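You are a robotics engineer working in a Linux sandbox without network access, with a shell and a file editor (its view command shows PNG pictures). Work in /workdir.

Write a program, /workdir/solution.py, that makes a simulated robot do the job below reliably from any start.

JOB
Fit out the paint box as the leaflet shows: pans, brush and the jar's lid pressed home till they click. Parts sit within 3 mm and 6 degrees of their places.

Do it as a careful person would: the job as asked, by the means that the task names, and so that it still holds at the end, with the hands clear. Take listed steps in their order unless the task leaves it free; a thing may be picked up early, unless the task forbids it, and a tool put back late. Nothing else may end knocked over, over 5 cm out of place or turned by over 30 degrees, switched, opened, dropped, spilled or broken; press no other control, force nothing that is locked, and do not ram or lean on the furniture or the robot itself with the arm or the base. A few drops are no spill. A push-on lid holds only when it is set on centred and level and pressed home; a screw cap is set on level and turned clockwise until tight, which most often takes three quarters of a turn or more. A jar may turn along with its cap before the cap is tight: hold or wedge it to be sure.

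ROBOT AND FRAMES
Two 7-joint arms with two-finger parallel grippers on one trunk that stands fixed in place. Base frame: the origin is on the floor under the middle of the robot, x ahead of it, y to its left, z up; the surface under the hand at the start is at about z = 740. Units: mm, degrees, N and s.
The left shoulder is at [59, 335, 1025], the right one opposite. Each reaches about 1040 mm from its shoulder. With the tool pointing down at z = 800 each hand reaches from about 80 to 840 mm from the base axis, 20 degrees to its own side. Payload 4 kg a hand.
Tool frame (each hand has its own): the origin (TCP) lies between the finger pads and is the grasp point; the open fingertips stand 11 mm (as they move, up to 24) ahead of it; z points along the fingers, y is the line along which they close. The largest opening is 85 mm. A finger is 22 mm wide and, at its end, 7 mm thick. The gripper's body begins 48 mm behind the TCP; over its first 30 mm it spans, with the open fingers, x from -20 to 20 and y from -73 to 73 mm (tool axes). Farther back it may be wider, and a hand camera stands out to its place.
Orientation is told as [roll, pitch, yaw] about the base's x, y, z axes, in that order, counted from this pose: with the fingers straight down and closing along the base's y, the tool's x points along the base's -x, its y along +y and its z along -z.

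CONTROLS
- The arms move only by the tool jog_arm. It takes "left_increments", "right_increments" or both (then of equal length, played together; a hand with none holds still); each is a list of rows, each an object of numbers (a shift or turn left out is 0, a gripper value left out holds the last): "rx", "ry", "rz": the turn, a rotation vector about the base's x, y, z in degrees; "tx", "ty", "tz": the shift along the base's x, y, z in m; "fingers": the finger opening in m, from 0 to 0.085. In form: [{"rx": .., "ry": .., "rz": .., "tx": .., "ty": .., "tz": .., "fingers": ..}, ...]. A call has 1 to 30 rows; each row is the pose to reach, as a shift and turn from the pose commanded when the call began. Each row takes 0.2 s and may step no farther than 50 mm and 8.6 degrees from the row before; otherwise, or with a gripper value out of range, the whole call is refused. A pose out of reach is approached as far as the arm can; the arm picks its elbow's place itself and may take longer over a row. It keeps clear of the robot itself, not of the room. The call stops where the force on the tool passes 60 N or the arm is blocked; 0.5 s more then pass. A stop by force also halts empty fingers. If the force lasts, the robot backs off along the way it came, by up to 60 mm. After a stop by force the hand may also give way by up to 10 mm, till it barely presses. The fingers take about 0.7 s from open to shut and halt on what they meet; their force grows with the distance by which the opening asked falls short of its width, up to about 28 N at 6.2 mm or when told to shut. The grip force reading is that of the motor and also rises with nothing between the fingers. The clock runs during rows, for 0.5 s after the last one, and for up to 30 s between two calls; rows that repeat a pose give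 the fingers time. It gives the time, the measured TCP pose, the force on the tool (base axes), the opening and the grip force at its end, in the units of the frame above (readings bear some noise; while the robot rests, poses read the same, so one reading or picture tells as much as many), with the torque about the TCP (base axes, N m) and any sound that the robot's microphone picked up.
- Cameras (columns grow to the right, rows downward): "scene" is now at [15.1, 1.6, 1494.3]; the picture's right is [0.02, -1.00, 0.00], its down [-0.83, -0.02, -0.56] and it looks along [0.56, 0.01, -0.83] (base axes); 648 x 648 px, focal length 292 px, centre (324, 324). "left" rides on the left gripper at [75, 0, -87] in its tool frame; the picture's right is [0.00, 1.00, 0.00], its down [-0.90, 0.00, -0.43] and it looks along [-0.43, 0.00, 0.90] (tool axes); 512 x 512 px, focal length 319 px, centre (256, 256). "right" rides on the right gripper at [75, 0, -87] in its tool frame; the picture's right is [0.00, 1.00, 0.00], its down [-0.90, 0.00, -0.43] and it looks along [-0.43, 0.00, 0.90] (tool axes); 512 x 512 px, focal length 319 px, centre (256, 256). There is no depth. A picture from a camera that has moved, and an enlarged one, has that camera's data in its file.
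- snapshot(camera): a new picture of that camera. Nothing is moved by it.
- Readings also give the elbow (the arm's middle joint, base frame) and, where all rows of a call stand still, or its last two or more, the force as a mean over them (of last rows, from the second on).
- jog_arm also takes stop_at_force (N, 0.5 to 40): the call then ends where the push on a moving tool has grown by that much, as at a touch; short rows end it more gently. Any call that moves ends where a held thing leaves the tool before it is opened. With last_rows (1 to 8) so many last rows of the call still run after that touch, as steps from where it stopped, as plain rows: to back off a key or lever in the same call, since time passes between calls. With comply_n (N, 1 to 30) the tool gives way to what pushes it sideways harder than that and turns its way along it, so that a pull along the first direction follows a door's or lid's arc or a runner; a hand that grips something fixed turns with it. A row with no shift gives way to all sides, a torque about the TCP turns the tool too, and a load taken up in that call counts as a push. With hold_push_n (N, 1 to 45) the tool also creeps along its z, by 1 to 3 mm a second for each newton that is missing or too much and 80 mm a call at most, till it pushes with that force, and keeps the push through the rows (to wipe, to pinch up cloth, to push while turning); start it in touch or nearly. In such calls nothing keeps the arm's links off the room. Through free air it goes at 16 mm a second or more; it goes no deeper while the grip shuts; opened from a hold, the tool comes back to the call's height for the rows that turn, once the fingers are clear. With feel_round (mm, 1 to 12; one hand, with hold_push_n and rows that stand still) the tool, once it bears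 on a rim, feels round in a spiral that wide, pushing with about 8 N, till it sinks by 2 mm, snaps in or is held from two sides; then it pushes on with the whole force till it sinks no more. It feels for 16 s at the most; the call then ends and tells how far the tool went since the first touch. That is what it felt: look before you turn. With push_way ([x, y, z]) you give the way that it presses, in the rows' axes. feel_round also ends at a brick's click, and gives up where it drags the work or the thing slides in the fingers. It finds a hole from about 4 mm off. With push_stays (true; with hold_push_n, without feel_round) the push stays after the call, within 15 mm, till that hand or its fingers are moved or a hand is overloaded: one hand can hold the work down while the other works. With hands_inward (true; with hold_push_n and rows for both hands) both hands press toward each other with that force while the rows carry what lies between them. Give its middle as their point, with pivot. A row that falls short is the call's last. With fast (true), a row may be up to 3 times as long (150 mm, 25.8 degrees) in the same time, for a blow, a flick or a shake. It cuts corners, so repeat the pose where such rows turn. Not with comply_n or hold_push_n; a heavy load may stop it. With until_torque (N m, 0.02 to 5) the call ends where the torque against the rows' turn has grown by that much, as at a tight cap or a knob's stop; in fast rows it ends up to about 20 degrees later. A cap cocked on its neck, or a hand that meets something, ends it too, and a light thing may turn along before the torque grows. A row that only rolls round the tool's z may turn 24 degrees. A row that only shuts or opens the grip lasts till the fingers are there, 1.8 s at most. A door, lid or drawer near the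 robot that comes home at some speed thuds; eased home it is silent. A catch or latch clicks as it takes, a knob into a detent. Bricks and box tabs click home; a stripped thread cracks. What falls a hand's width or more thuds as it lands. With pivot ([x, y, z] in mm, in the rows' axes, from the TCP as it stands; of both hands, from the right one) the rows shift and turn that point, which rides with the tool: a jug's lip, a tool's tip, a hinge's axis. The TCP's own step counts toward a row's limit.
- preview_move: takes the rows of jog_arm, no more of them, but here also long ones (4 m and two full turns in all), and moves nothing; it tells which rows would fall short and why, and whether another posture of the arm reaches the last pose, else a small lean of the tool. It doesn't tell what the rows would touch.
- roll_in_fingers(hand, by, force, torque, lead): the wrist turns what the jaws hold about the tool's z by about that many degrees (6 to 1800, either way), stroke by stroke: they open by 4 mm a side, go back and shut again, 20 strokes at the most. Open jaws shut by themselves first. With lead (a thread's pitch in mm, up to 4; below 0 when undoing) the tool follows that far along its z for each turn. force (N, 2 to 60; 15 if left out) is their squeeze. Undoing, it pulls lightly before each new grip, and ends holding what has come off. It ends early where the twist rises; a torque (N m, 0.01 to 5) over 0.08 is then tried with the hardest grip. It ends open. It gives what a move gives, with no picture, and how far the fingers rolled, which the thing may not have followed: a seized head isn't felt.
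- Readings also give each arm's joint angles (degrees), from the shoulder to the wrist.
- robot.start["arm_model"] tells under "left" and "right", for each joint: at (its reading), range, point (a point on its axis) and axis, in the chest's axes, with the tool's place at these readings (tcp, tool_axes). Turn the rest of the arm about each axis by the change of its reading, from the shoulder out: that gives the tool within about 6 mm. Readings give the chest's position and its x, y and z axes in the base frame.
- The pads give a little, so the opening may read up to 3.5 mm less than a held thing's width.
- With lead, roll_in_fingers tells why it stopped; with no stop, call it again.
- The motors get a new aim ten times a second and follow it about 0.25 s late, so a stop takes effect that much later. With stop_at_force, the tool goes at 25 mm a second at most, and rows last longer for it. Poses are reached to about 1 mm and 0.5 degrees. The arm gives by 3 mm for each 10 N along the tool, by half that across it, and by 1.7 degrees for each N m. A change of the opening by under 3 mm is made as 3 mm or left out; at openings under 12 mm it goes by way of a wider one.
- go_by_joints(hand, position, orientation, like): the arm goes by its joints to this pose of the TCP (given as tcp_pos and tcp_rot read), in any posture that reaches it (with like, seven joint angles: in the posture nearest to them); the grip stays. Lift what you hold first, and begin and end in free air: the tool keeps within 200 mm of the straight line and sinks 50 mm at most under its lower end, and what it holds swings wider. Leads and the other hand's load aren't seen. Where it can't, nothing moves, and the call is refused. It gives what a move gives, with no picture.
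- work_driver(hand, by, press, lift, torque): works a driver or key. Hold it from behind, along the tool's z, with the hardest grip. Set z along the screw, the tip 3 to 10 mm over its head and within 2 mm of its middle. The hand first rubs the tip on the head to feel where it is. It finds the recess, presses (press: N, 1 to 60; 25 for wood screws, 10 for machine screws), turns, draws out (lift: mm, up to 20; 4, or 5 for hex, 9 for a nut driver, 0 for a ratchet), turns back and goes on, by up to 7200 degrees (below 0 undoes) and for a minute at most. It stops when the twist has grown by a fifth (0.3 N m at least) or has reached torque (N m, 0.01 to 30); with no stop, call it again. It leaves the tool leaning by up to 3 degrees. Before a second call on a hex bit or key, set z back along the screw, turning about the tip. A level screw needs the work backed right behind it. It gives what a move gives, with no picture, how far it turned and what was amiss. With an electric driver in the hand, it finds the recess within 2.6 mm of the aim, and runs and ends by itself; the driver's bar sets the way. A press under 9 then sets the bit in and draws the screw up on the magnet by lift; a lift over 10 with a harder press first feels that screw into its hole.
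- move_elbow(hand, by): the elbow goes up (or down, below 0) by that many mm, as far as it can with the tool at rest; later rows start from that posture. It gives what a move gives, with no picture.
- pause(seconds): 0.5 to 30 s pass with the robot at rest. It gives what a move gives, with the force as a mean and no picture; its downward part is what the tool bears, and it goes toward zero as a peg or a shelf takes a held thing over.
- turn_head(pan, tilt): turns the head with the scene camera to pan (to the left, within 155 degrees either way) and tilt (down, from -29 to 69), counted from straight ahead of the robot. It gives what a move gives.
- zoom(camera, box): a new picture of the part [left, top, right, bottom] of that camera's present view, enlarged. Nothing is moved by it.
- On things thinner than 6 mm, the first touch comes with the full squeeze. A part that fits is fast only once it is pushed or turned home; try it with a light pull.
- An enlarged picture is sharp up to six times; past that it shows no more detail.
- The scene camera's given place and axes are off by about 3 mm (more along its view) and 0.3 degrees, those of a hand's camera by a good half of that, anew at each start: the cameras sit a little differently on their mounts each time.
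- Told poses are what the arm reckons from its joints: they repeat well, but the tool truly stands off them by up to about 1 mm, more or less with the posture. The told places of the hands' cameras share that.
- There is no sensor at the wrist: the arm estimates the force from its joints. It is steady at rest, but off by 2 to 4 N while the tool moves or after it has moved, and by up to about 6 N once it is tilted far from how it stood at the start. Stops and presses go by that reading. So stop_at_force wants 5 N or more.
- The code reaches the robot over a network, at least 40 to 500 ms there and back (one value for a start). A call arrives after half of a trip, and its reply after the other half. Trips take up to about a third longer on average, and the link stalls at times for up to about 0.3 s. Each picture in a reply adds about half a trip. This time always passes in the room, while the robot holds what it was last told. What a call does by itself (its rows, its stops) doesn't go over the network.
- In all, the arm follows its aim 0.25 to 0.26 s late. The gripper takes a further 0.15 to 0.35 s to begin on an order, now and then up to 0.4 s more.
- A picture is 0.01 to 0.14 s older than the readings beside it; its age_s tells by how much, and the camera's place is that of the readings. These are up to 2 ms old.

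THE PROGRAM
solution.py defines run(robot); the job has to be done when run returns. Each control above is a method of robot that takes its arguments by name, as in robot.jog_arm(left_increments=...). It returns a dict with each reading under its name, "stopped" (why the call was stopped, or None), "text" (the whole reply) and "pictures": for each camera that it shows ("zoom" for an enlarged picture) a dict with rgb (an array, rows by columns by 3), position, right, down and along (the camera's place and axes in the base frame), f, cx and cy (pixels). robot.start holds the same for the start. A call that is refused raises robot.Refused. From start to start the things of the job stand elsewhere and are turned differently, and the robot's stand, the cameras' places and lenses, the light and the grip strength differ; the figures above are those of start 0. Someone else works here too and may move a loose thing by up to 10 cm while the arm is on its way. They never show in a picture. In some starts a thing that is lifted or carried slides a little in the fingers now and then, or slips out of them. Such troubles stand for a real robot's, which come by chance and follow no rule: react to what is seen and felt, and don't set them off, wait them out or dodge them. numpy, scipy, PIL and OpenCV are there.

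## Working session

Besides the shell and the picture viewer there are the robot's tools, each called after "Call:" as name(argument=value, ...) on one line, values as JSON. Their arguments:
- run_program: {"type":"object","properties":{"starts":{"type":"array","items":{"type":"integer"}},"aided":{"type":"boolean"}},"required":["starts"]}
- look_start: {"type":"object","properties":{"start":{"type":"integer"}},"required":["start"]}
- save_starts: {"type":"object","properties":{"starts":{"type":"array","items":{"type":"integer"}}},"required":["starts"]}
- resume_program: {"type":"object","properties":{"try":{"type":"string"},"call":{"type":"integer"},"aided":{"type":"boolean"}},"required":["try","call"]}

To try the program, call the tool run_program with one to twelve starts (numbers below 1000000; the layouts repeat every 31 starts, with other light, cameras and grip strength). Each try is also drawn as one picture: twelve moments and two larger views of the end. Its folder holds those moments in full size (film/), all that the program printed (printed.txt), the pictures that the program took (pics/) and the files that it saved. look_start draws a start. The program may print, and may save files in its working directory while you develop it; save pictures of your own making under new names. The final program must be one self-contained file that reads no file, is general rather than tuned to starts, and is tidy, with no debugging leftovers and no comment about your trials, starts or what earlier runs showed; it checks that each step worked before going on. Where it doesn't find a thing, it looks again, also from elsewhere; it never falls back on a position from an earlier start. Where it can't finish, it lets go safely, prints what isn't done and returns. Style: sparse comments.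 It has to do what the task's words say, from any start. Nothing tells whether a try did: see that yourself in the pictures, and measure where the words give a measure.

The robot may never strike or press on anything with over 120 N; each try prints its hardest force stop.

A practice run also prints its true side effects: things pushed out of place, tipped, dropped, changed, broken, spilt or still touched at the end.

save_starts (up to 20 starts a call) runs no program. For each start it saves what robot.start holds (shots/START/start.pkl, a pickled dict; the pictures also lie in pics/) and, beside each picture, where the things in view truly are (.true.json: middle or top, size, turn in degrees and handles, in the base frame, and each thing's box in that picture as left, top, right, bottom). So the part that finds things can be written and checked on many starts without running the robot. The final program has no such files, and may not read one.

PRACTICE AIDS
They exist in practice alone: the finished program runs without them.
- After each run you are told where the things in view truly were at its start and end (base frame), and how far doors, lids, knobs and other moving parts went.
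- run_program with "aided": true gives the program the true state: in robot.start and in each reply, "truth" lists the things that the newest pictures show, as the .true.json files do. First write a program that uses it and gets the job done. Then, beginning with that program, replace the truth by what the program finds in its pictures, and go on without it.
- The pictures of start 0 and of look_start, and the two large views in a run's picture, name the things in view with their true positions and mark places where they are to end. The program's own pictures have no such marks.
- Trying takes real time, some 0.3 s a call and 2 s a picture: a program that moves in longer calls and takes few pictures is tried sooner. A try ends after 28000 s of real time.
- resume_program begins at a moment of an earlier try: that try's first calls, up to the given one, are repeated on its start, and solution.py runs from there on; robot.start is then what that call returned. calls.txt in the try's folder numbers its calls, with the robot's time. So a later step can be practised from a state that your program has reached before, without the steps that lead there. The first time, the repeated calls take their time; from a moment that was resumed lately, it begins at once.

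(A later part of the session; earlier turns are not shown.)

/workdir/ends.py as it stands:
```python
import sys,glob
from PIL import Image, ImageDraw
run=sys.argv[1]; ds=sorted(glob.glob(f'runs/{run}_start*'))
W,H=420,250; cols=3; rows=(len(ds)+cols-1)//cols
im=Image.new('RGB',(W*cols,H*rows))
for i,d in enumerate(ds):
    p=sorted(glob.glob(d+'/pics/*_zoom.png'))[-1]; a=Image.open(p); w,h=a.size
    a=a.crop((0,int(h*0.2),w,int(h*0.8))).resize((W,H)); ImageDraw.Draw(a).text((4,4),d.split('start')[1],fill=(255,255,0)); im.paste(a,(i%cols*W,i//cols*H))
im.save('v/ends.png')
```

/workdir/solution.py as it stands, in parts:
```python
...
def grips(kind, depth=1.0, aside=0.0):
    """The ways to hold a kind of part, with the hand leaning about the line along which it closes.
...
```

View /workdir/v/grips.png

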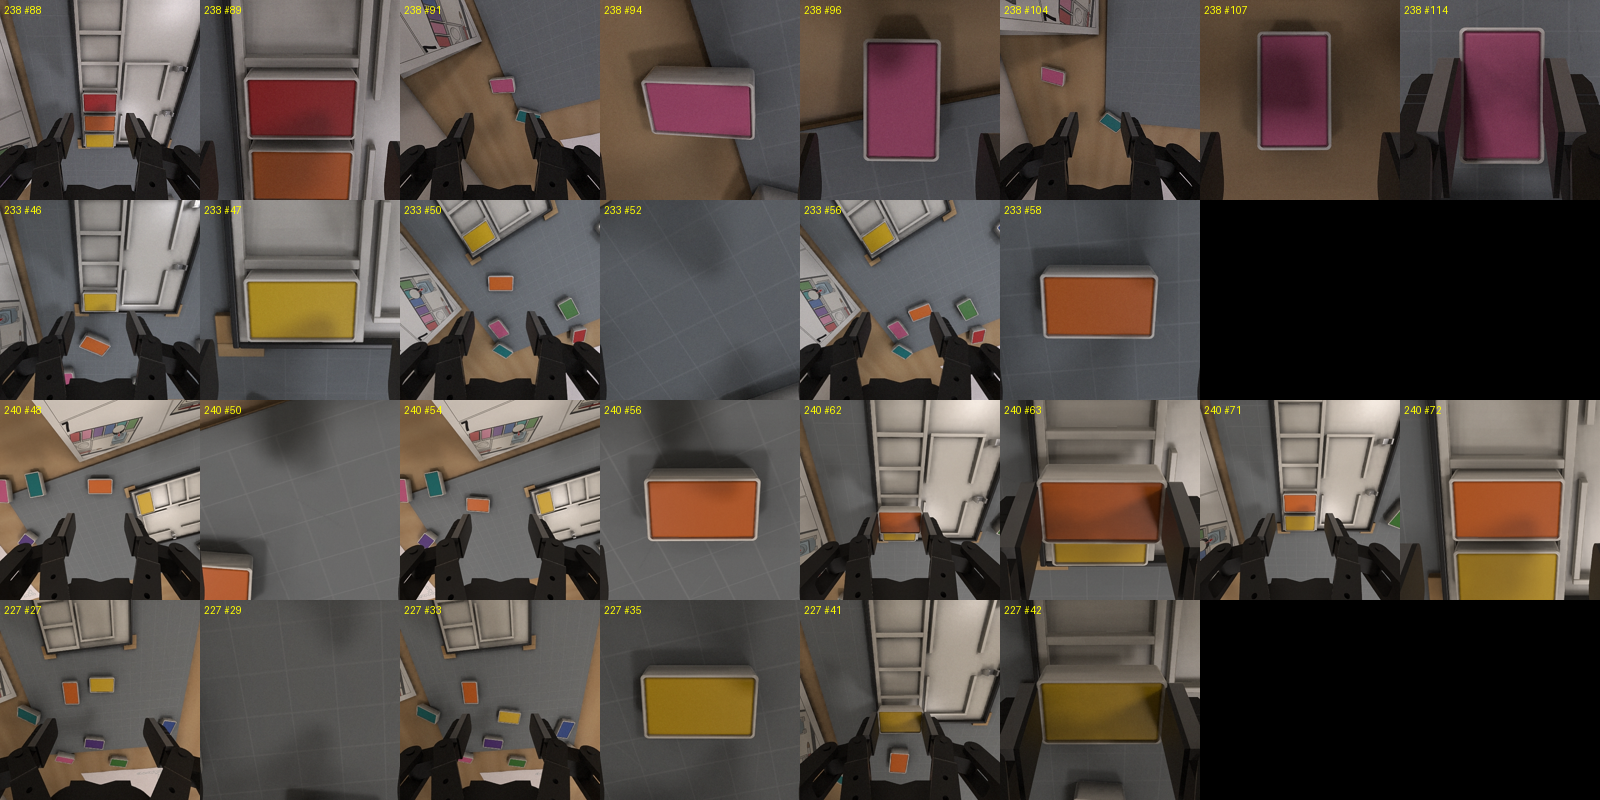

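Call:
run_program(starts=[242,243,244,245,246,247,250], aided=false)

```text
start 242: the program ran to its end; ended at 459 s after 269 calls; force stops 0; side effects: none; picture: runs/046_start242/film.png
truly, at the start (base frame, mm): mixing dish middle [768.0, -245.0, 754.0], turned -94.0 degrees; water jar middle [659.0, -205.0, 765.0], turned -138.0 degrees; paint pan middle [674.0, 198.0, 753.0], turned 47.0 degrees; paint pan middle [768.0, 211.0, 753.0], turned -96.0 degrees; paint pan middle [537.0, 329.0, 753.0], turned -50.0 degrees; paint pan middle [773.0, 360.0, 753.0], turned 137.0 degrees; paint pan middle [533.0, 444.0, 747.0], turned 79.0 degrees; paint pan middle [690.0, 422.0, 747.0], turned 168.0 degrees; paint pan middle [850.0, 341.0, 750.0], turned 11.0 degrees; paint pan middle [541.0, 392.0, 753.0], turned 115.0 degrees; jar lid middle [695.0, -317.0, 752.0], turned -43.0 degrees; travel brush middle [587.0, -250.0, 758.0], turned -90.0 degrees; paint parts board middle [673.0, 10.0, 749.0], turned -90.0 degrees; paint box middle [693.0, 10.0, 753.0], turned -90.0 degrees; teal stitched napkin middle [636.0, 602.0, 741.0], its own corners [[768.0, 480.0, 741.0], [759.0, 724.0, 742.0], [513.0, 718.0, 741.0], [521.0, 474.0, 743.0]], 100% lying open; paint box leaflet middle [946.0, 24.0, 873.0], turned -90.0 degrees
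truly, at the end (base frame, mm): mixing dish middle [678.0, 72.0, 758.0], turned -90.0 degrees; water jar middle [667.0, -85.0, 769.0], turned 180.0 degrees; paint pan middle [736.0, 125.0, 757.0], turned 90.0 degrees; paint pan middle [736.0, 92.0, 757.0], turned -90.0 degrees; paint pan middle [736.0, 59.0, 757.0], turned -90.0 degrees; paint pan middle [735.0, 26.0, 757.0], turned 90.0 degrees; paint pan middle [735.0, -7.0, 757.0], turned 90.0 degrees; paint pan middle [735.0, -40.0, 757.0], turned 90.0 degrees; paint pan middle [735.0, -73.0, 757.0], turned -90.0 degrees; paint pan middle [735.0, -106.0, 757.0], turned 90.0 degrees; jar lid middle [667.0, -85.0, 787.0], turned -13.0 degrees; travel brush middle [637.0, 48.0, 758.0], turned -90.0 degrees; teal stitched napkin middle [636.0, 602.0, 741.0], its own corners [[768.0, 480.0, 741.0], [759.0, 724.0, 742.0], [513.0, 718.0, 741.0], [521.0, 474.0, 743.0]], 100% lying open
The paint box is fitted out.

start 243: the program ran to its end; ended at 552 s after 280 calls; force stops 0; side effects: none; picture: runs/046_start243/film.png
truly, at the start (base frame, mm): mixing dish middle [735.0, -297.0, 754.0], turned 13.0 degrees; water jar middle [688.0, -175.0, 765.0], turned -86.0 degrees; paint pan middle [702.0, 222.0, 753.0], turned 70.0 degrees; paint pan middle [803.0, 139.0, 753.0], turned -76.0 degrees; paint pan middle [580.0, 125.0, 753.0], turned 160.0 degrees; paint pan middle [814.0, 404.0, 751.0], turned 50.0 degrees; paint pan middle [564.0, 276.0, 753.0], turned 126.0 degrees; paint pan middle [536.0, 376.0, 753.0], turned 14.0 degrees; paint pan middle [768.0, 273.0, 753.0], turned -83.0 degrees; paint pan middle [660.0, 347.0, 753.0], turned 99.0 degrees; jar lid middle [697.0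, -384.0, 750.0], turned -168.0 degrees; travel brush middle [587.0, -250.0, 758.0], turned -90.0 degrees; paint parts board middle [673.0, 10.0, 749.0], turned -90.0 degrees; paint box middle [693.0, 10.0, 753.0], turned -90.0 degrees
truly, at the end (base frame, mm): mixing dish middle [677.0, 72.0, 758.0], turned 90.0 degrees; water jar middle [667.0, -85.0, 769.0], turned -1.0 degrees; paint pan middle [735.0, 125.0, 757.0], turned 90.0 degrees; paint pan middle [735.0, 92.0, 757.0], turned -90.0 degrees; paint pan middle [735.0, 59.0, 757.0], turned 90.0 degrees; paint pan middle [735.0, 26.0, 757.0], turned -90.0 degrees; paint pan middle [735.0, -7.0, 757.0], turned 90.0 degrees; paint pan middle [735.0, -40.0, 757.0], turned -90.0 degrees; paint pan middle [735.0, -73.0, 757.0], turned -90.0 degrees; paint pan middle [735.0, -106.0, 757.0], turned 90.0 degrees; jar lid middle [667.0, -85.0, 787.0], turned -95.0 degrees; travel brush middle [636.0, 48.0, 758.0], turned -90.0 degrees; teal stitched napkin middle [636.0, 602.0, 741.0], its own corners [[768.0, 481.0, 741.0], [759.0, 725.0, 742.0], [512.0, 718.0, 741.0], [521.0, 475.0, 743.0]], 100% lying open
The paint box is fitted out.

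start 244: the program ran to its end; ended at 447 s after 224 calls; force stops 0; side effects: none; picture: runs/046_start244/film.png
truly, at the start (base frame, mm): mixing dish middle [637.0, -330.0, 753.0], turned -154.0 degrees; water jar middle [722.0, -128.0, 765.0], turned -116.0 degrees; paint pan middle [608.0, 265.0, 753.0], turned 159.0 degrees; paint pan middle [757.0, 234.0, 753.0], turned 115.0 degrees; paint pan middle [466.0, 398.0, 753.0], turned -106.0 degrees; paint pan middle [734.0, 432.0, 753.0], turned -112.0 degrees; paint pan middle [506.0, 293.0, 753.0], turned -22.0 degrees; paint pan middle [630.0, 369.0, 753.0], turned -167.0 degrees; paint pan middle [749.0, 322.0, 753.0], turned 172.0 degrees; paint pan middle [494.0, 99.0, 753.0], turned 170.0 degrees; jar lid middle [618.0, -184.0, 752.0], turned -165.0 degrees; travel brush middle [537.0, -200.0, 758.0], turned -90.0 degrees; paint parts board middle [623.0, 60.0, 749.0], turned -90.0 degrees; paint box middle [643.0, 60.0, 753.0], turned -90.0 degrees; paint box leaflet middle [893.0, 60.0, 873.0], turned -90.0 degrees
truly, at the end (base frame, mm): mixing dish middle [629.0, 122.0, 758.0], turned -90.0 degrees; water jar middle [619.0, -35.0, 769.0], turned -90.0 degrees; paint pan middle [686.0, 175.0, 757.0], turned 90.0 degrees; paint pan middle [686.0, 142.0, 757.0], turned 90.0 degrees; paint pan middle [686.0, 109.0, 757.0], turned -90.0 degrees; paint pan middle [686.0, 76.0, 757.0], turned -90.0 degrees; paint pan middle [686.0, 43.0, 757.0], turned -90.0 degrees; paint pan middle [686.0, 10.0, 757.0], turned 90.0 degrees; paint pan middle [686.0, -23.0, 757.0], turned 90.0 degrees; paint pan middle [686.0, -56.0, 757.0], turned 90.0 degrees; jar lid middle [619.0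, -35.0, 787.0], turned -76.0 degrees; travel brush middle [587.0, 98.0, 758.0], turned -90.0 degrees; teal stitched napkin middle [586.0, 652.0, 741.0], its own corners [[718.0, 531.0, 741.0], [709.0, 775.0, 742.0], [462.0, 768.0, 741.0], [471.0, 524.0, 743.0]], 100% lying open
The paint box is fitted out.

start 245: the program ran to its end; ended at 513 s after 241 calls; force stops 0; side effects: none; picture: runs/046_start245/film.png
truly, at the start (base frame, mm): mixing dish middle [589.0, -308.0, 754.0], turned -87.0 degrees; water jar middle [628.0, -155.0, 765.0], turned -80.0 degrees; paint pan middle [628.0, 261.0, 753.0], turned -96.0 degrees; paint pan middle [755.0, 224.0, 753.0], turned 82.0 degrees; paint pan middle [713.0, 401.0, 753.0], turned 99.0 degrees; paint pan middle [753.0, 344.0, 753.0], turned -54.0 degrees; paint pan middle [621.0, 340.0, 753.0], turned -178.0 degrees; paint pan middle [526.0, 480.0, 747.0], turned 151.0 degrees; paint pan middle [789.0, 417.0, 752.0], turned -144.0 degrees; paint pan middle [481.0, 149.0, 753.0], turned 9.0 degrees; jar lid middle [684.0, -324.0, 751.0], turned -93.0 degrees; travel brush middle [537.0, -200.0, 758.0], turned -90.0 degrees; paint parts board middle [623.0, 60.0, 749.0], turned -90.0 degrees; paint box middle [643.0, 60.0, 753.0], turned -90.0 degrees
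truly, at the end (base frame, mm): mixing dish middle [628.0, 123.0, 758.0], turned -90.0 degrees; water jar middle [618.0, -34.0, 769.0], turned 0.0 degrees; paint pan middle [686.0, 176.0, 757.0], turned -90.0 degrees; paint pan middle [686.0, 143.0, 757.0], turned 90.0 degrees; paint pan middle [686.0, 110.0, 757.0], turned 90.0 degrees; paint pan middle [686.0, 77.0, 757.0], turned -90.0 degrees; paint pan middle [686.0, 44.0, 757.0], turned 90.0 degrees; paint pan middle [686.0, 11.0, 757.0], turned 90.0 degrees; paint pan middle [686.0, -22.0, 757.0], turned 90.0 degrees; paint pan middle [686.0, -55.0, 757.0], turned 90.0 degrees; jar lid middle [618.0, -34.0, 787.0], turned -122.0 degrees; travel brush middle [587.0, 98.0, 758.0], turned -90.0 degrees; teal stitched napkin middle [586.0, 652.0, 741.0], its own corners [[718.0, 531.0, 741.0], [709.0, 775.0, 742.0], [462.0, 768.0, 741.0], [471.0, 524.0, 743.0]], 100% lying open
lid: the fingers met something above lid
The paint box is fitted out.

start 246: the program ran to its end; ended at 522 s after 255 calls; force stops 0; side effects: none; picture: runs/046_start246/film.png
truly, at the start (base frame, mm): mixing dish middle [778.0, -345.0, 754.0], turned 175.0 degrees; water jar middle [608.0, -295.0, 765.0], turned -104.0 degrees; paint pan middle [740.0, 106.0, 753.0], turned 100.0 degrees; paint pan middle [748.0, -22.0, 753.0], turned 175.0 degrees; paint pan middle [580.0, 302.0, 751.0], turned -37.0 degrees; paint pan middle [772.0, 175.0, 753.0], turned 160.0 degrees; paint pan middle [554.0, 218.0, 753.0], turned -1.0 degrees; paint pan middle [485.0, 1.0, 753.0], turned 66.0 degrees; paint pan middle [763.0, 298.0, 752.0], turned 61.0 degrees; paint pan middle [493.0, 190.0, 753.0], turned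 18.0 degrees; jar lid middle [618.0, -421.0, 752.0], turned 75.0 degrees; travel brush middle [537.0, -350.0, 758.0], turned -90.0 degrees; paint parts board middle [623.0, -90.0, 749.0], turned -90.0 degrees; paint box middle [643.0, -90.0, 753.0], turned -90.0 degrees; teal stitched napkin middle [586.0, 502.0, 741.0], its own corners [[718.0, 381.0, 741.0], [709.0, 625.0, 742.0], [462.0, 618.0, 741.0], [471.0, 374.0, 743.0]], 100% lying open
truly, at the end (base frame, mm): mixing dish middle [628.0, -28.0, 758.0], turned -90.0 degrees; water jar middle [618.0, -184.0, 769.0], turned 0.0 degrees; paint pan middle [685.0, 26.0, 757.0], turned 90.0 degrees; paint pan middle [685.0, -7.0, 757.0], turned -90.0 degrees; paint pan middle [685.0, -40.0, 757.0], turned -90.0 degrees; paint pan middle [685.0, -73.0, 757.0], turned 90.0 degrees; paint pan middle [685.0, -106.0, 757.0], turned -90.0 degrees; paint pan middle [685.0, -139.0, 757.0], turned 90.0 degrees; paint pan middle [685.0, -172.0, 757.0], turned -90.0 degrees; paint pan middle [685.0, -205.0, 757.0], turned 90.0 degrees; jar lid middle [618.0, -184.0, 787.0], turned -165.0 degrees; travel brush middle [586.0, -51.0, 758.0], turned -90.0 degrees; teal stitched napkin middle [586.0, 502.0, 741.0], its own corners [[718.0, 381.0, 741.0], [709.0, 625.0, 742.0], [462.0, 618.0, 741.0], [471.0, 374.0, 743.0]], 100% lying open
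pan 7: pan 7 isn't between the fingers as it should be
The paint box is fitted out.

start 247: the program ran to its end; ended at 446 s after 269 calls; force stops 0; side effects: none; picture: runs/046_start247/film.png
truly, at the start (base frame, mm): mixing dish middle [580.0, -526.0, 748.0], turned 9.0 degrees; water jar middle [628.0, -305.0, 765.0], turned -80.0 degrees; paint pan middle [628.0, 111.0, 753.0], turned -96.0 degrees; paint pan middle [756.0, 51.0, 753.0], turned -172.0 degrees; paint pan middle [670.0, 342.0, 747.0], turned 140.0 degrees; paint pan middle [744.0, 279.0, 753.0], turned -47.0 degrees; paint pan middle [704.0, 155.0, 753.0], turned -53.0 degrees; paint pan middle [529.0, 120.0, 753.0], turned 110.0 degrees; paint pan middle [779.0, 195.0, 753.0], turned -38.0 degrees; paint pan middle [495.0, -65.0, 753.0], turned 38.0 degrees; jar lid middle [591.0, -411.0, 752.0], turned 118.0 degrees; travel brush middle [537.0, -350.0, 758.0], turned -90.0 degrees; paint parts board middle [623.0, -90.0, 749.0], turned -90.0 degrees; paint box middle [643.0, -90.0, 753.0], turned -90.0 degrees
truly, at the end (base frame, mm): mixing dish middle [628.0, -29.0, 758.0], turned 90.0 degrees; water jar middle [616.0, -185.0, 769.0], turned 0.0 degrees; paint pan middle [685.0, 25.0, 757.0], turned -90.0 degrees; paint pan middle [685.0, -8.0, 757.0], turned 90.0 degrees; paint pan middle [685.0, -41.0, 757.0], turned 90.0 degrees; paint pan middle [685.0, -74.0, 757.0], turned -91.0 degrees; paint pan middle [685.0, -107.0, 757.0], turned -90.0 degrees; paint pan middle [685.0, -140.0, 757.0], turned 90.0 degrees; paint pan middle [685.0, -173.0, 757.0], turned -90.0 degrees; paint pan middle [685.0, -206.0, 757.0], turned 90.0 degrees; jar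 lid middle [616.0, -185.0, 787.0], turned 147.0 degrees; travel brush middle [586.0, -52.0, 758.0], turned -90.0 degrees; teal stitched napkin middle [586.0, 502.0, 741.0], its own corners [[718.0, 381.0, 741.0], [709.0, 625.0, 742.0], [462.0, 618.0, 741.0], [471.0, 374.0, 743.0]], 100% lying open
pan 7: pan 7 isn't between the fingers as it should be
pan 8: the part slipped out of the fingers
The paint box is fitted out.

start 250: the program ran to its end; ended at 434 s after 230 calls; force stops 0; side effects: none; picture: runs/046_start250/film.png
truly, at the start (base frame, mm): mixing dish middle [760.0, -370.0, 754.0], turned -87.0 degrees; water jar middle [636.0, -255.0, 765.0], turned -84.0 degrees; paint pan middle [654.0, 164.0, 753.0], turned 178.0 degrees; paint pan middle [718.0, 161.0, 753.0], turned -96.0 degrees; paint pan middle [489.0, 385.0, 747.0], turned 179.0 degrees; paint pan middle [718.0, 285.0, 753.0], turned -90.0 degrees; paint pan middle [624.0, 395.0, 747.0], turned 46.0 degrees; paint pan middle [470.0, 218.0, 753.0], turned 73.0 degrees; paint pan middle [738.0, 221.0, 753.0], turned 134.0 degrees; paint pan middle [481.0, 329.0, 753.0], turned 81.0 degrees; jar lid middle [674.0, -346.0, 752.0], turned 120.0 degrees; travel brush middle [537.0, -300.0, 758.0], turned -90.0 degrees; paint parts board middle [623.0, -40.0, 749.0], turned -90.0 degrees; paint box middle [643.0, -40.0, 753.0], turned -90.0 degrees; teal stitched napkin middle [586.0, 552.0, 741.0], its own corners [[718.0, 430.0, 741.0], [709.0, 674.0, 742.0], [463.0, 668.0, 741.0], [471.0, 424.0, 743.0]], 100% lying open
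truly, at the end (base frame, mm): mixing dish middle [628.0, 21.0, 758.0], turned -90.0 degrees; water jar middle [618.0, -135.0, 769.0], turned 0.0 degrees; paint pan middle [686.0, 75.0, 757.0], turned 90.0 degrees; paint pan middle [686.0, 42.0, 757.0], turned -90.0 degrees; paint pan middle [686.0, 9.0, 757.0], turned 90.0 degrees; paint pan middle [686.0, -24.0, 757.0], turned -90.0 degrees; paint pan middle [686.0, -57.0, 757.0], turned -90.0 degrees; paint pan middle [686.0, -90.0, 757.0], turned 90.0 degrees; paint pan middle [686.0, -123.0, 757.0], turned 90.0 degrees; paint pan middle [686.0, -156.0, 757.0], turned 90.0 degrees; jar lid middle [618.0, -135.0, 787.0], turned -120.0 degrees; travel brush middle [587.0, -2.0, 758.0], turned -90.0 degrees; teal stitched napkin middle [586.0, 552.0, 741.0], its own corners [[718.0, 430.0, 741.0], [709.0, 674.0, 742.0], [463.0, 668.0, 741.0], [471.0, 424.0, 743.0]], 100% lying open
The paint box is fitted out.
```

```bash
cd /workdir; for d in 033_start134 033_start135 033_start137 033_start176 035_start164 037_start184 039_start197; do f=runs/$d/log.txt; [ -f $f ] || { echo "no log $d"; cat runs/$d/printed.txt; continue; }; echo == $d; n=$(grep -n "between the fingers" $f | head -1 | cut -d: -f1); sed -n "$((n-8)),$((n+12))p" $f | grep -v -E "snapshot|zoom|^recover|^approach" | cut -c1-175; done
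```

```text
== 033_start134
  fit_closely pan 1 [628.34 161.6  760.27   0.21   0.04  -5.95] q1.00  0.2s
  plan left lean 0.0 tcp [ 0.    0.   15.09] w45 op61 yaw 84 spot None 0.0s
take ['pan 1', '']
  #23 t95 l n1  [628.2, 161.4, 810.3] [0.0, -0.4, 84.2] F [-0.5, 0.8, 0.9] op 61.2  
  #24 t97 l n9 {'stop_at_force': 10} [627.6, 161.2, 775.1] [0.1, -0.1, 84.1] F [-1.3, -0.9, 0.6] op 61.2  
  #25 t99 l n1  [628.3, 161.1, 775.7] [0.0, 0.1, 84.1] F [0.0, -0.2, 0.3] op 0.0  
  #26 t101 l n1  [628.3, 161.2, 775.7] [0.0, 0.1, 84.2] F [-0.1, -0.3, 0.2] op 61.6  
  take !! pan 1 isn't between the fingers as it should be
  #27 t102 l n2  [628.5, 161.3, 820.2] [0.0, 0.1, 84.1] F [0.5, -0.7, -1.0] op 61.6  
  #28 t104 l n3  [628.1, 162.4, 890.8] [0.0, 0.1, 84.1] F [1.3, 0.4, -1.5] op 61.6  
  find_part pan 1 [620.7  232.48 759.4    0.     0.     0.38] s0.59 0.5s
  find_part pan 2 [688.61 172.11 759.21   0.     0.    84.3 ] s0.67 0.4s
  find_part pan 5 [661.34 305.13 758.91   0.     0.   165.28] s0.46 0.2s
  plan left lean 0.0 tcp [ 0.    0.   15.09] w45 op61 yaw 90 spot None 0.0s
  #30 t106 l n3  [621.0, 231.3, 819.5] [0.2, -0.2, 90.4] F [0.0, -1.1, 0.0] op 61.6  
  fit_closely pan 1 [620.73 231.89 759.97   0.21   0.13   0.46] q1.00  0.2s
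== 033_start135
  fit_closely pan 8 [585.86 362.47 756.51   3.13  19.29 161.42] q0.97  0.2s
  plan left lean 0.0 tcp [ 0.    0.   15.09] w45 op61 yaw 72 spot [514.41   0.29 179.87] 0.5s
take ['pan 8', '']
  #202 t399 l n2  [589.6, 372.5, 804.7] [0.0, 13.6, 72.4] F [-0.1, -0.2, 0.5] op 60.8  
  #203 t401 l n9 {'stop_at_force': 10} [586.4, 366.2, 771.4] [0.1, 13.5, 72.4] F [-0.4, 0.3, 2.0] op 60.8  
  #204 t403 l n1  [586.5, 366.1, 771.4] [0.0, 13.6, 72.4] F [-0.5, 0.3, 2.0] op 0.0  
  #205 t405 l n1  [586.4, 366.1, 771.4] [0.0, 13.6, 72.4] F [-0.5, 0.3, 2.1] op 61.6  
  take !! pan 8 isn't between the fingers as it should be
  #206 t406 l n2  [589.6, 376.2, 815.8] [0.0, 13.6, 72.4] F [-1.1, 0.0, 0.0] op 61.6  
  #207 t408 l n5  [586.1, 362.8, 886.0] [0.0, -0.1, 90.3] F [-1.8, 0.5, 0.6] op 61.6  
  find_part pan 8 [608.91 388.2  758.66   0.     0.     2.11] s0.38 0.3s
  plan left lean 0.0 tcp [ 0.    0.   15.09] w45 op61 yaw 92 spot [514.41   0.29  -0.13] 0.5s
  #209 t410 l n3  [608.6, 388.2, 817.9] [0.1, 0.2, 91.9] F [-1.8, 1.5, 2.2] op 61.6  
  fit_closely pan 8 [609.58 389.66 754.05   0.17   0.26   2.15] q1.00  0.1s
  plan left lean 0.0 tcp [ 0.    0.   15.09] w45 op61 yaw 92 spot [514.41   0.29  -0.13] 0.4s
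take ['pan 8', '']
== 033_start137
  fit_closely pan 2 [755.38   2.94 759.72  -1.27  -1.79 128.73] q0.87  0.2s
  plan right lean 12.0 tcp [ 0.    2.99 16.89] w45 op61 yaw -141 spot None 0.0s
take ['pan 2', '']
  #41 t104 r n1  [746.0, -4.5, 810.0] [0.0, 13.9, -141.2] F [-0.1, -0.8, 0.3] op 60.7  
  #42 t107 r n9 {'stop_at_force': 10} [753.2, 1.5, 776.4] [0.4, 13.6, -141.0] F [1.1, 0.7, 1.5] op 60.7  
  #43 t109 r n1  [753.3, 1.4, 776.8] [0.4, 13.7, -141.0] F [1.3, 0.8, 1.6] op 0.0  
  #44 t110 r n1  [753.3, 1.4, 776.8] [0.4, 13.7, -141.0] F [1.3, 0.8, 1.6] op 61.2  
  take !! pan 2 isn't between the fingers as it should be
  #45 t111 r n2  [744.5, -6.2, 821.0] [0.4, 13.7, -141.1] F [1.2, -0.1, -0.4] op 61.2  
  #46 t113 r n2  [731.1, -8.3, 887.2] [2.9, 11.6, -140.9] F [1.1, -0.8, -0.4] op 61.2  
  find_part pan 2 [721.33  90.28 759.83   0.     0.   130.43] s0.62 0.4s
  find_part pan 4 [781.51 113.11 759.52   0.     0.    70.04] s0.46 0.2s
  plan right lean 16.0 tcp [ 0.    3.51 17.26] w45 op61 yaw -140 spot None 0.0s
  #48 t115 r n4  [709.7, 80.2, 819.7] [0.2, 16.0, -139.7] F [1.9, -1.1, 0.6] op 61.2  
  fit_closely pan 2 [721.46  89.97 759.56  -0.78  -1.95 130.53] q0.93  0.1s
  plan right lean 16.0 tcp [ 0.    3.51 17.26] w45 op61 yaw -139 spot None 0.0s
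== 033_start176
  fit_closely pan 1 [644.46 240.26 760.65  -0.14  -0.65 136.14] q1.00  0.5s
  plan left lean 0.0 tcp [ 0.    0.   15.09] w45 op61 yaw 46 spot None 0.1s
take ['pan 1', '']
  #32 t88 l n1  [644.7, 239.9, 810.3] [0.2, -0.4, 46.3] F [-0.4, 0.2, -0.7] op 61.6  
  #33 t91 l n9 {'stop_at_force': 10} [643.6, 240.3, 775.0] [0.1, -0.5, 45.9] F [-0.2, 0.8, -1.6] op 61.6  
  #34 t92 l n1  [644.5, 240.2, 776.3] [0.0, -0.5, 45.9] F [-1.2, 0.1, -2.5] op 61.6  
  #35 t93 l n1  [644.5, 240.1, 776.5] [-0.2, -0.7, 46.3] F [-0.2, -1.1, -0.4] op 0.0  
  #36 t95 l n1  [644.6, 240.1, 776.5] [-0.2, -0.7, 46.3] F [-0.2, -1.1, -0.5] op 60.8  
  take !! pan 1 isn't between the fingers as it should be
  #37 t96 l n2  [644.4, 240.2, 821.4] [-0.2, -0.7, 46.3] F [0.3, -0.7, -0.2] op 60.8  
  #38 t98 l n2  [644.4, 239.7, 889.6] [-0.1, 0.1, 46.2] F [-0.9, -1.4, -2.0] op 60.8  
  find_part pan 1 [732.65 239.8  759.12   0.     0.   138.81] s0.40 1.8s
  find_part pan 2 [767.1  168.11 759.44   0.     0.   102.04] s0.59 0.7s
  plan left lean 0.0 tcp [ 0.    0.   15.09] w45 op61 yaw 49 spot None 0.1s
  #40 t101 l n4  [732.7, 240.5, 820.5] [0.1, 0.3, 48.6] F [-0.3, 0.2, -0.6] op 60.8  
  fit_closely pan 1 [731.41 239.09 760.8   -0.17  -0.43 139.6 ] q1.00  0.3s
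  plan left lean 0.0 tcp [ 0.    0.   15.09] w45 op61 yaw 50 spot None 0.1s
== 035_start164
  fit_closely pan 4 [797.56 367.93 757.95  12.93   1.26 170.08] q0.95  0.1s
  plan left lean 16.0 tcp [ 4.05  0.   19.17] w28 op44 yaw 171 spot [514.39  -0.29   0.13] 0.5s
take ['pan 4', '']
  #77 t163 l n1  [791.9, 369.3, 812.2] [1.5, 7.5, 170.8] F [-1.5, 0.9, 0.8] op 43.9  
  #78 t166 l n9 {'stop_at_force': 10} [796.5, 369.9, 777.2] [1.5, 7.4, 170.8] F [-0.4, -0.4, -0.3] op 43.9  
  #79 t168 l n1  [796.6, 369.9, 777.5] [1.5, 7.5, 170.8] F [-0.3, -0.4, -0.3] op 0.0  
  #80 t169 l n1  [796.6, 369.9, 777.5] [1.5, 7.5, 170.8] F [-0.3, -0.5, -0.3] op 44.4  
  take !! pan 4 isn't between the fingers as it should be
  #81 t170 l n2  [790.3, 371.9, 822.1] [1.5, 7.5, 170.8] F [-1.3, -0.5, 0.5] op 44.4  
  #82 t173 l n12  [779.9, 366.4, 887.0] [-7.8, -0.5, 89.9] F [-0.4, -0.9, -0.2] op 44.4  
  find_part pan 4 [839.31 334.61 758.62   0.     0.   160.79] s0.46 0.4s
  plan left lean 16.0 tcp [ 4.05  0.   19.17] w28 op44 yaw 161 spot [514.39  -0.29   0.13] 0.4s
  #84 t178 l n12  [824.2, 340.5, 820.8] [-0.1, 16.2, 160.9] F [-2.2, 0.6, 1.4] op 44.4  
  fit_closely pan 4 [840.67 335.   754.28  -2.5    0.07 160.78] q0.91  0.1s
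  plan left lean 16.0 tcp [ 4.05  0.   19.17] w28 op44 yaw 161 spot [514.39  -0.29   0.13] 0.4s
take ['pan 4', '']
no log 037_start184
pan 2: the fingers met something above pan 2
mixing dish: mixing dish isn't between the fingers as it should be
The paint box is fitted out.
== 039_start197
  fit_closely pan 2 [745.98 174.55 760.95   0.13   0.02  -5.36] q1.00  0.1s
  plan left lean 0.0 tcp [ 0.    0.   15.09] w45 op61 yaw 85 spot None 0.0s
take ['pan 2', '']
  #50 t111 l n1  [746.8, 175.1, 810.4] [-0.1, 0.0, 84.5] F [1.0, 0.0, 1.1] op 60.8  
  #51 t114 l n9 {'stop_at_force': 10} [745.7, 174.2, 776.8] [0.0, -0.1, 85.0] F [0.7, 1.5, 0.7] op 60.8  
  #52 t115 l n1  [745.7, 174.2, 776.2] [0.5, 0.0, 84.5] F [0.9, 0.2, -0.2] op 60.8  
  #53 t117 l n1  [745.7, 174.2, 775.7] [0.5, 0.0, 84.5] F [0.9, 0.1, 0.5] op 0.0  
  #54 t118 l n1  [745.7, 174.3, 775.7] [0.5, 0.0, 84.5] F [0.9, 0.2, 0.3] op 61.2  
  take !! pan 2 isn't between the fingers as it should be
  #55 t119 l n2  [746.0, 174.7, 820.6] [0.5, 0.0, 84.4] F [0.4, 0.0, -1.2] op 61.2  
  #56 t120 l n3  [737.0, 176.4, 890.2] [-3.9, 0.4, 84.9] F [0.4, 0.1, -0.9] op 61.2  
  find_part pan 2 [669.31 167.66 759.56   0.     0.    -0.1 ] s0.61 0.4s
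  find_part pan 5 [653.27 236.   759.3    0.     0.    65.02] s0.32 0.2s
  find_part pan 7 [717.55 223.39 759.01   0.     0.     7.1 ] s0.52 0.2s
  plan left lean 0.0 tcp [ 0.    0.   15.09] w45 op61 yaw 90 spot None 0.0s
  #58 t123 l n3  [669.7, 168.1, 820.1] [-0.3, 0.0, 89.6] F [0.8, 0.7, -1.1] op 61.2  
  fit_closely pan 2 [669.68 167.67 759.64   0.13   0.41  -0.13] q1.00  0.2s
```

```bash
cd /workdir; python3 ends.py 046; cmp solution.py final_044.py && for d in runs/04[456]_*; do cmp -s solution.py $d/solution.py || echo differs $d; done; cat runs/04[456]_*/printed.txt | sed 's/^[^:]*: //; s/pan [0-9]/pan/' | sort | uniq -c; python3 - <<'EOF'
import glob,os
from PIL import Image, ImageDraw
def pics(d): return [(int(os.path.basename(f)[:3]),f) for f in sorted(glob.glob(f'runs/{d}/pics/*.png'))]
rows=[('245',pics('046_start245')[-9:-1])]
for s in (246,247):
    ns=pics(f'046_start{s}')
    for i in range(len(ns)-3):
        a,b,c,d=ns[i:i+4]
        if a[0]>25 and 'zoom' in b[1] and 'zoom' not in c[1] and 'zoom' in d[1] and b[0]-a[0]>=2 and d[0]-c[0]>=2 and c[0]-b[0]<=8:
            rows.append((str(s),ns[i-1:i+7]))
im=Image.new('RGB',(8*200,200*len(rows)))
for j,(s,r) in enumerate(rows):
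    for i,(n,f) in enumerate(r):
        p=Image.open(f).resize((200,200)); ImageDraw.Draw(p).text((4,4),f'{s} #{n}',fill=(255,255,0)); im.paste(p,(i*200,j*200))
im.save('v/grips.png')
EOF
```

```text
     31 The paint box is fitted out.
      5 pan isn't between the fingers as it should be
      3 pan isn't where it was
      1 the fingers met something above lid
      5 the part slipped out of the fingers
```

View /workdir/v/ends.png

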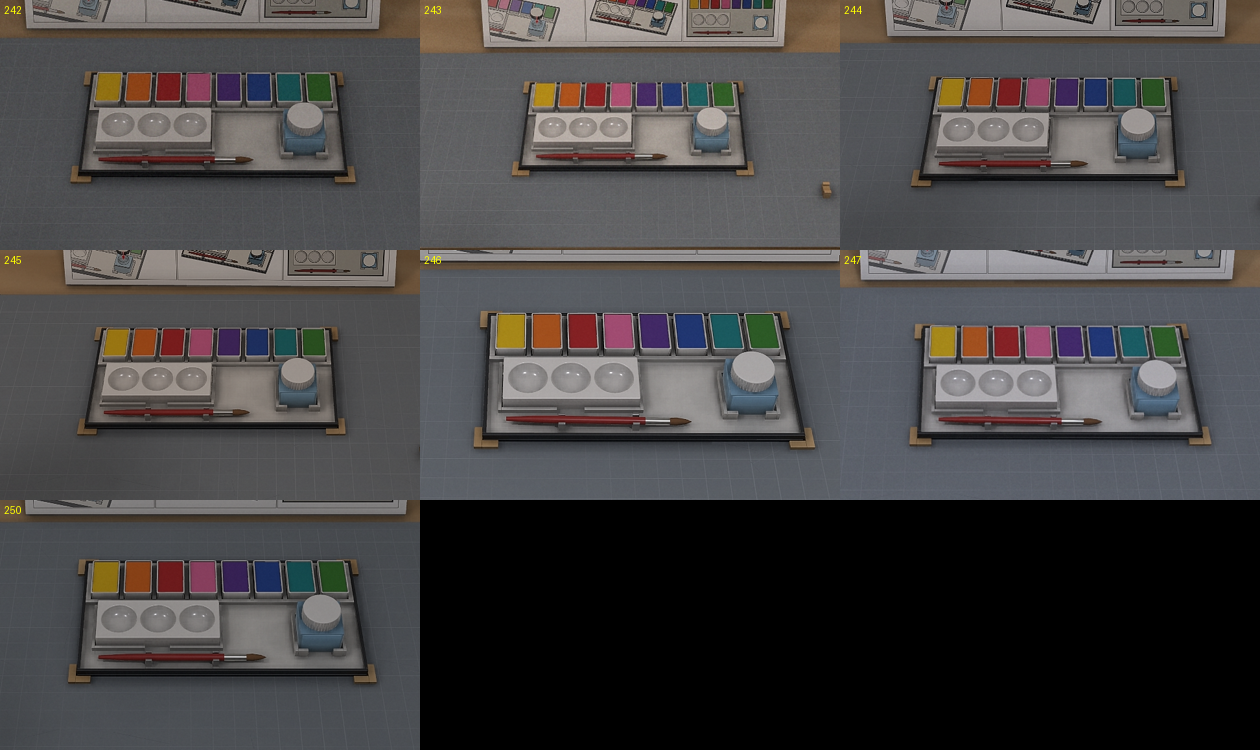

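View /workdir/v/grips.png

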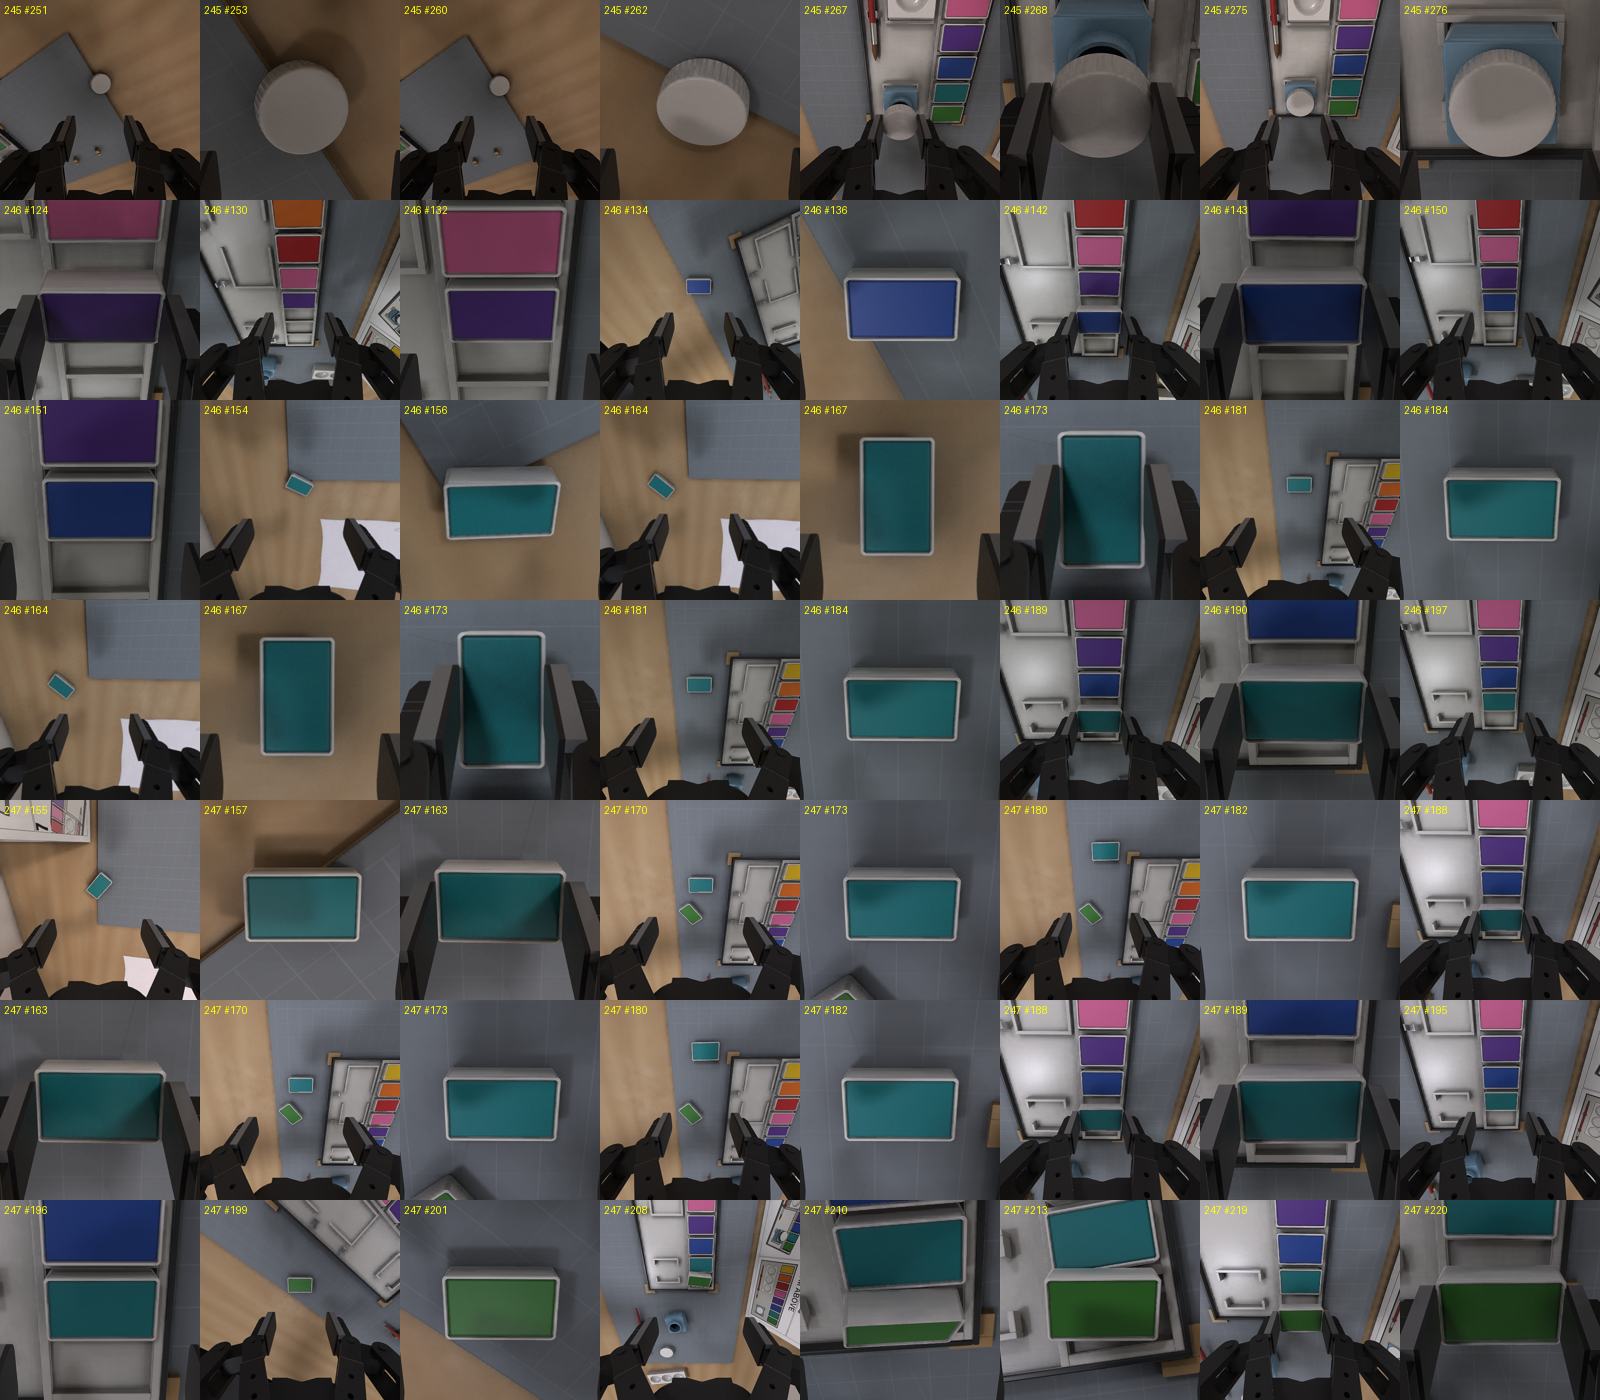

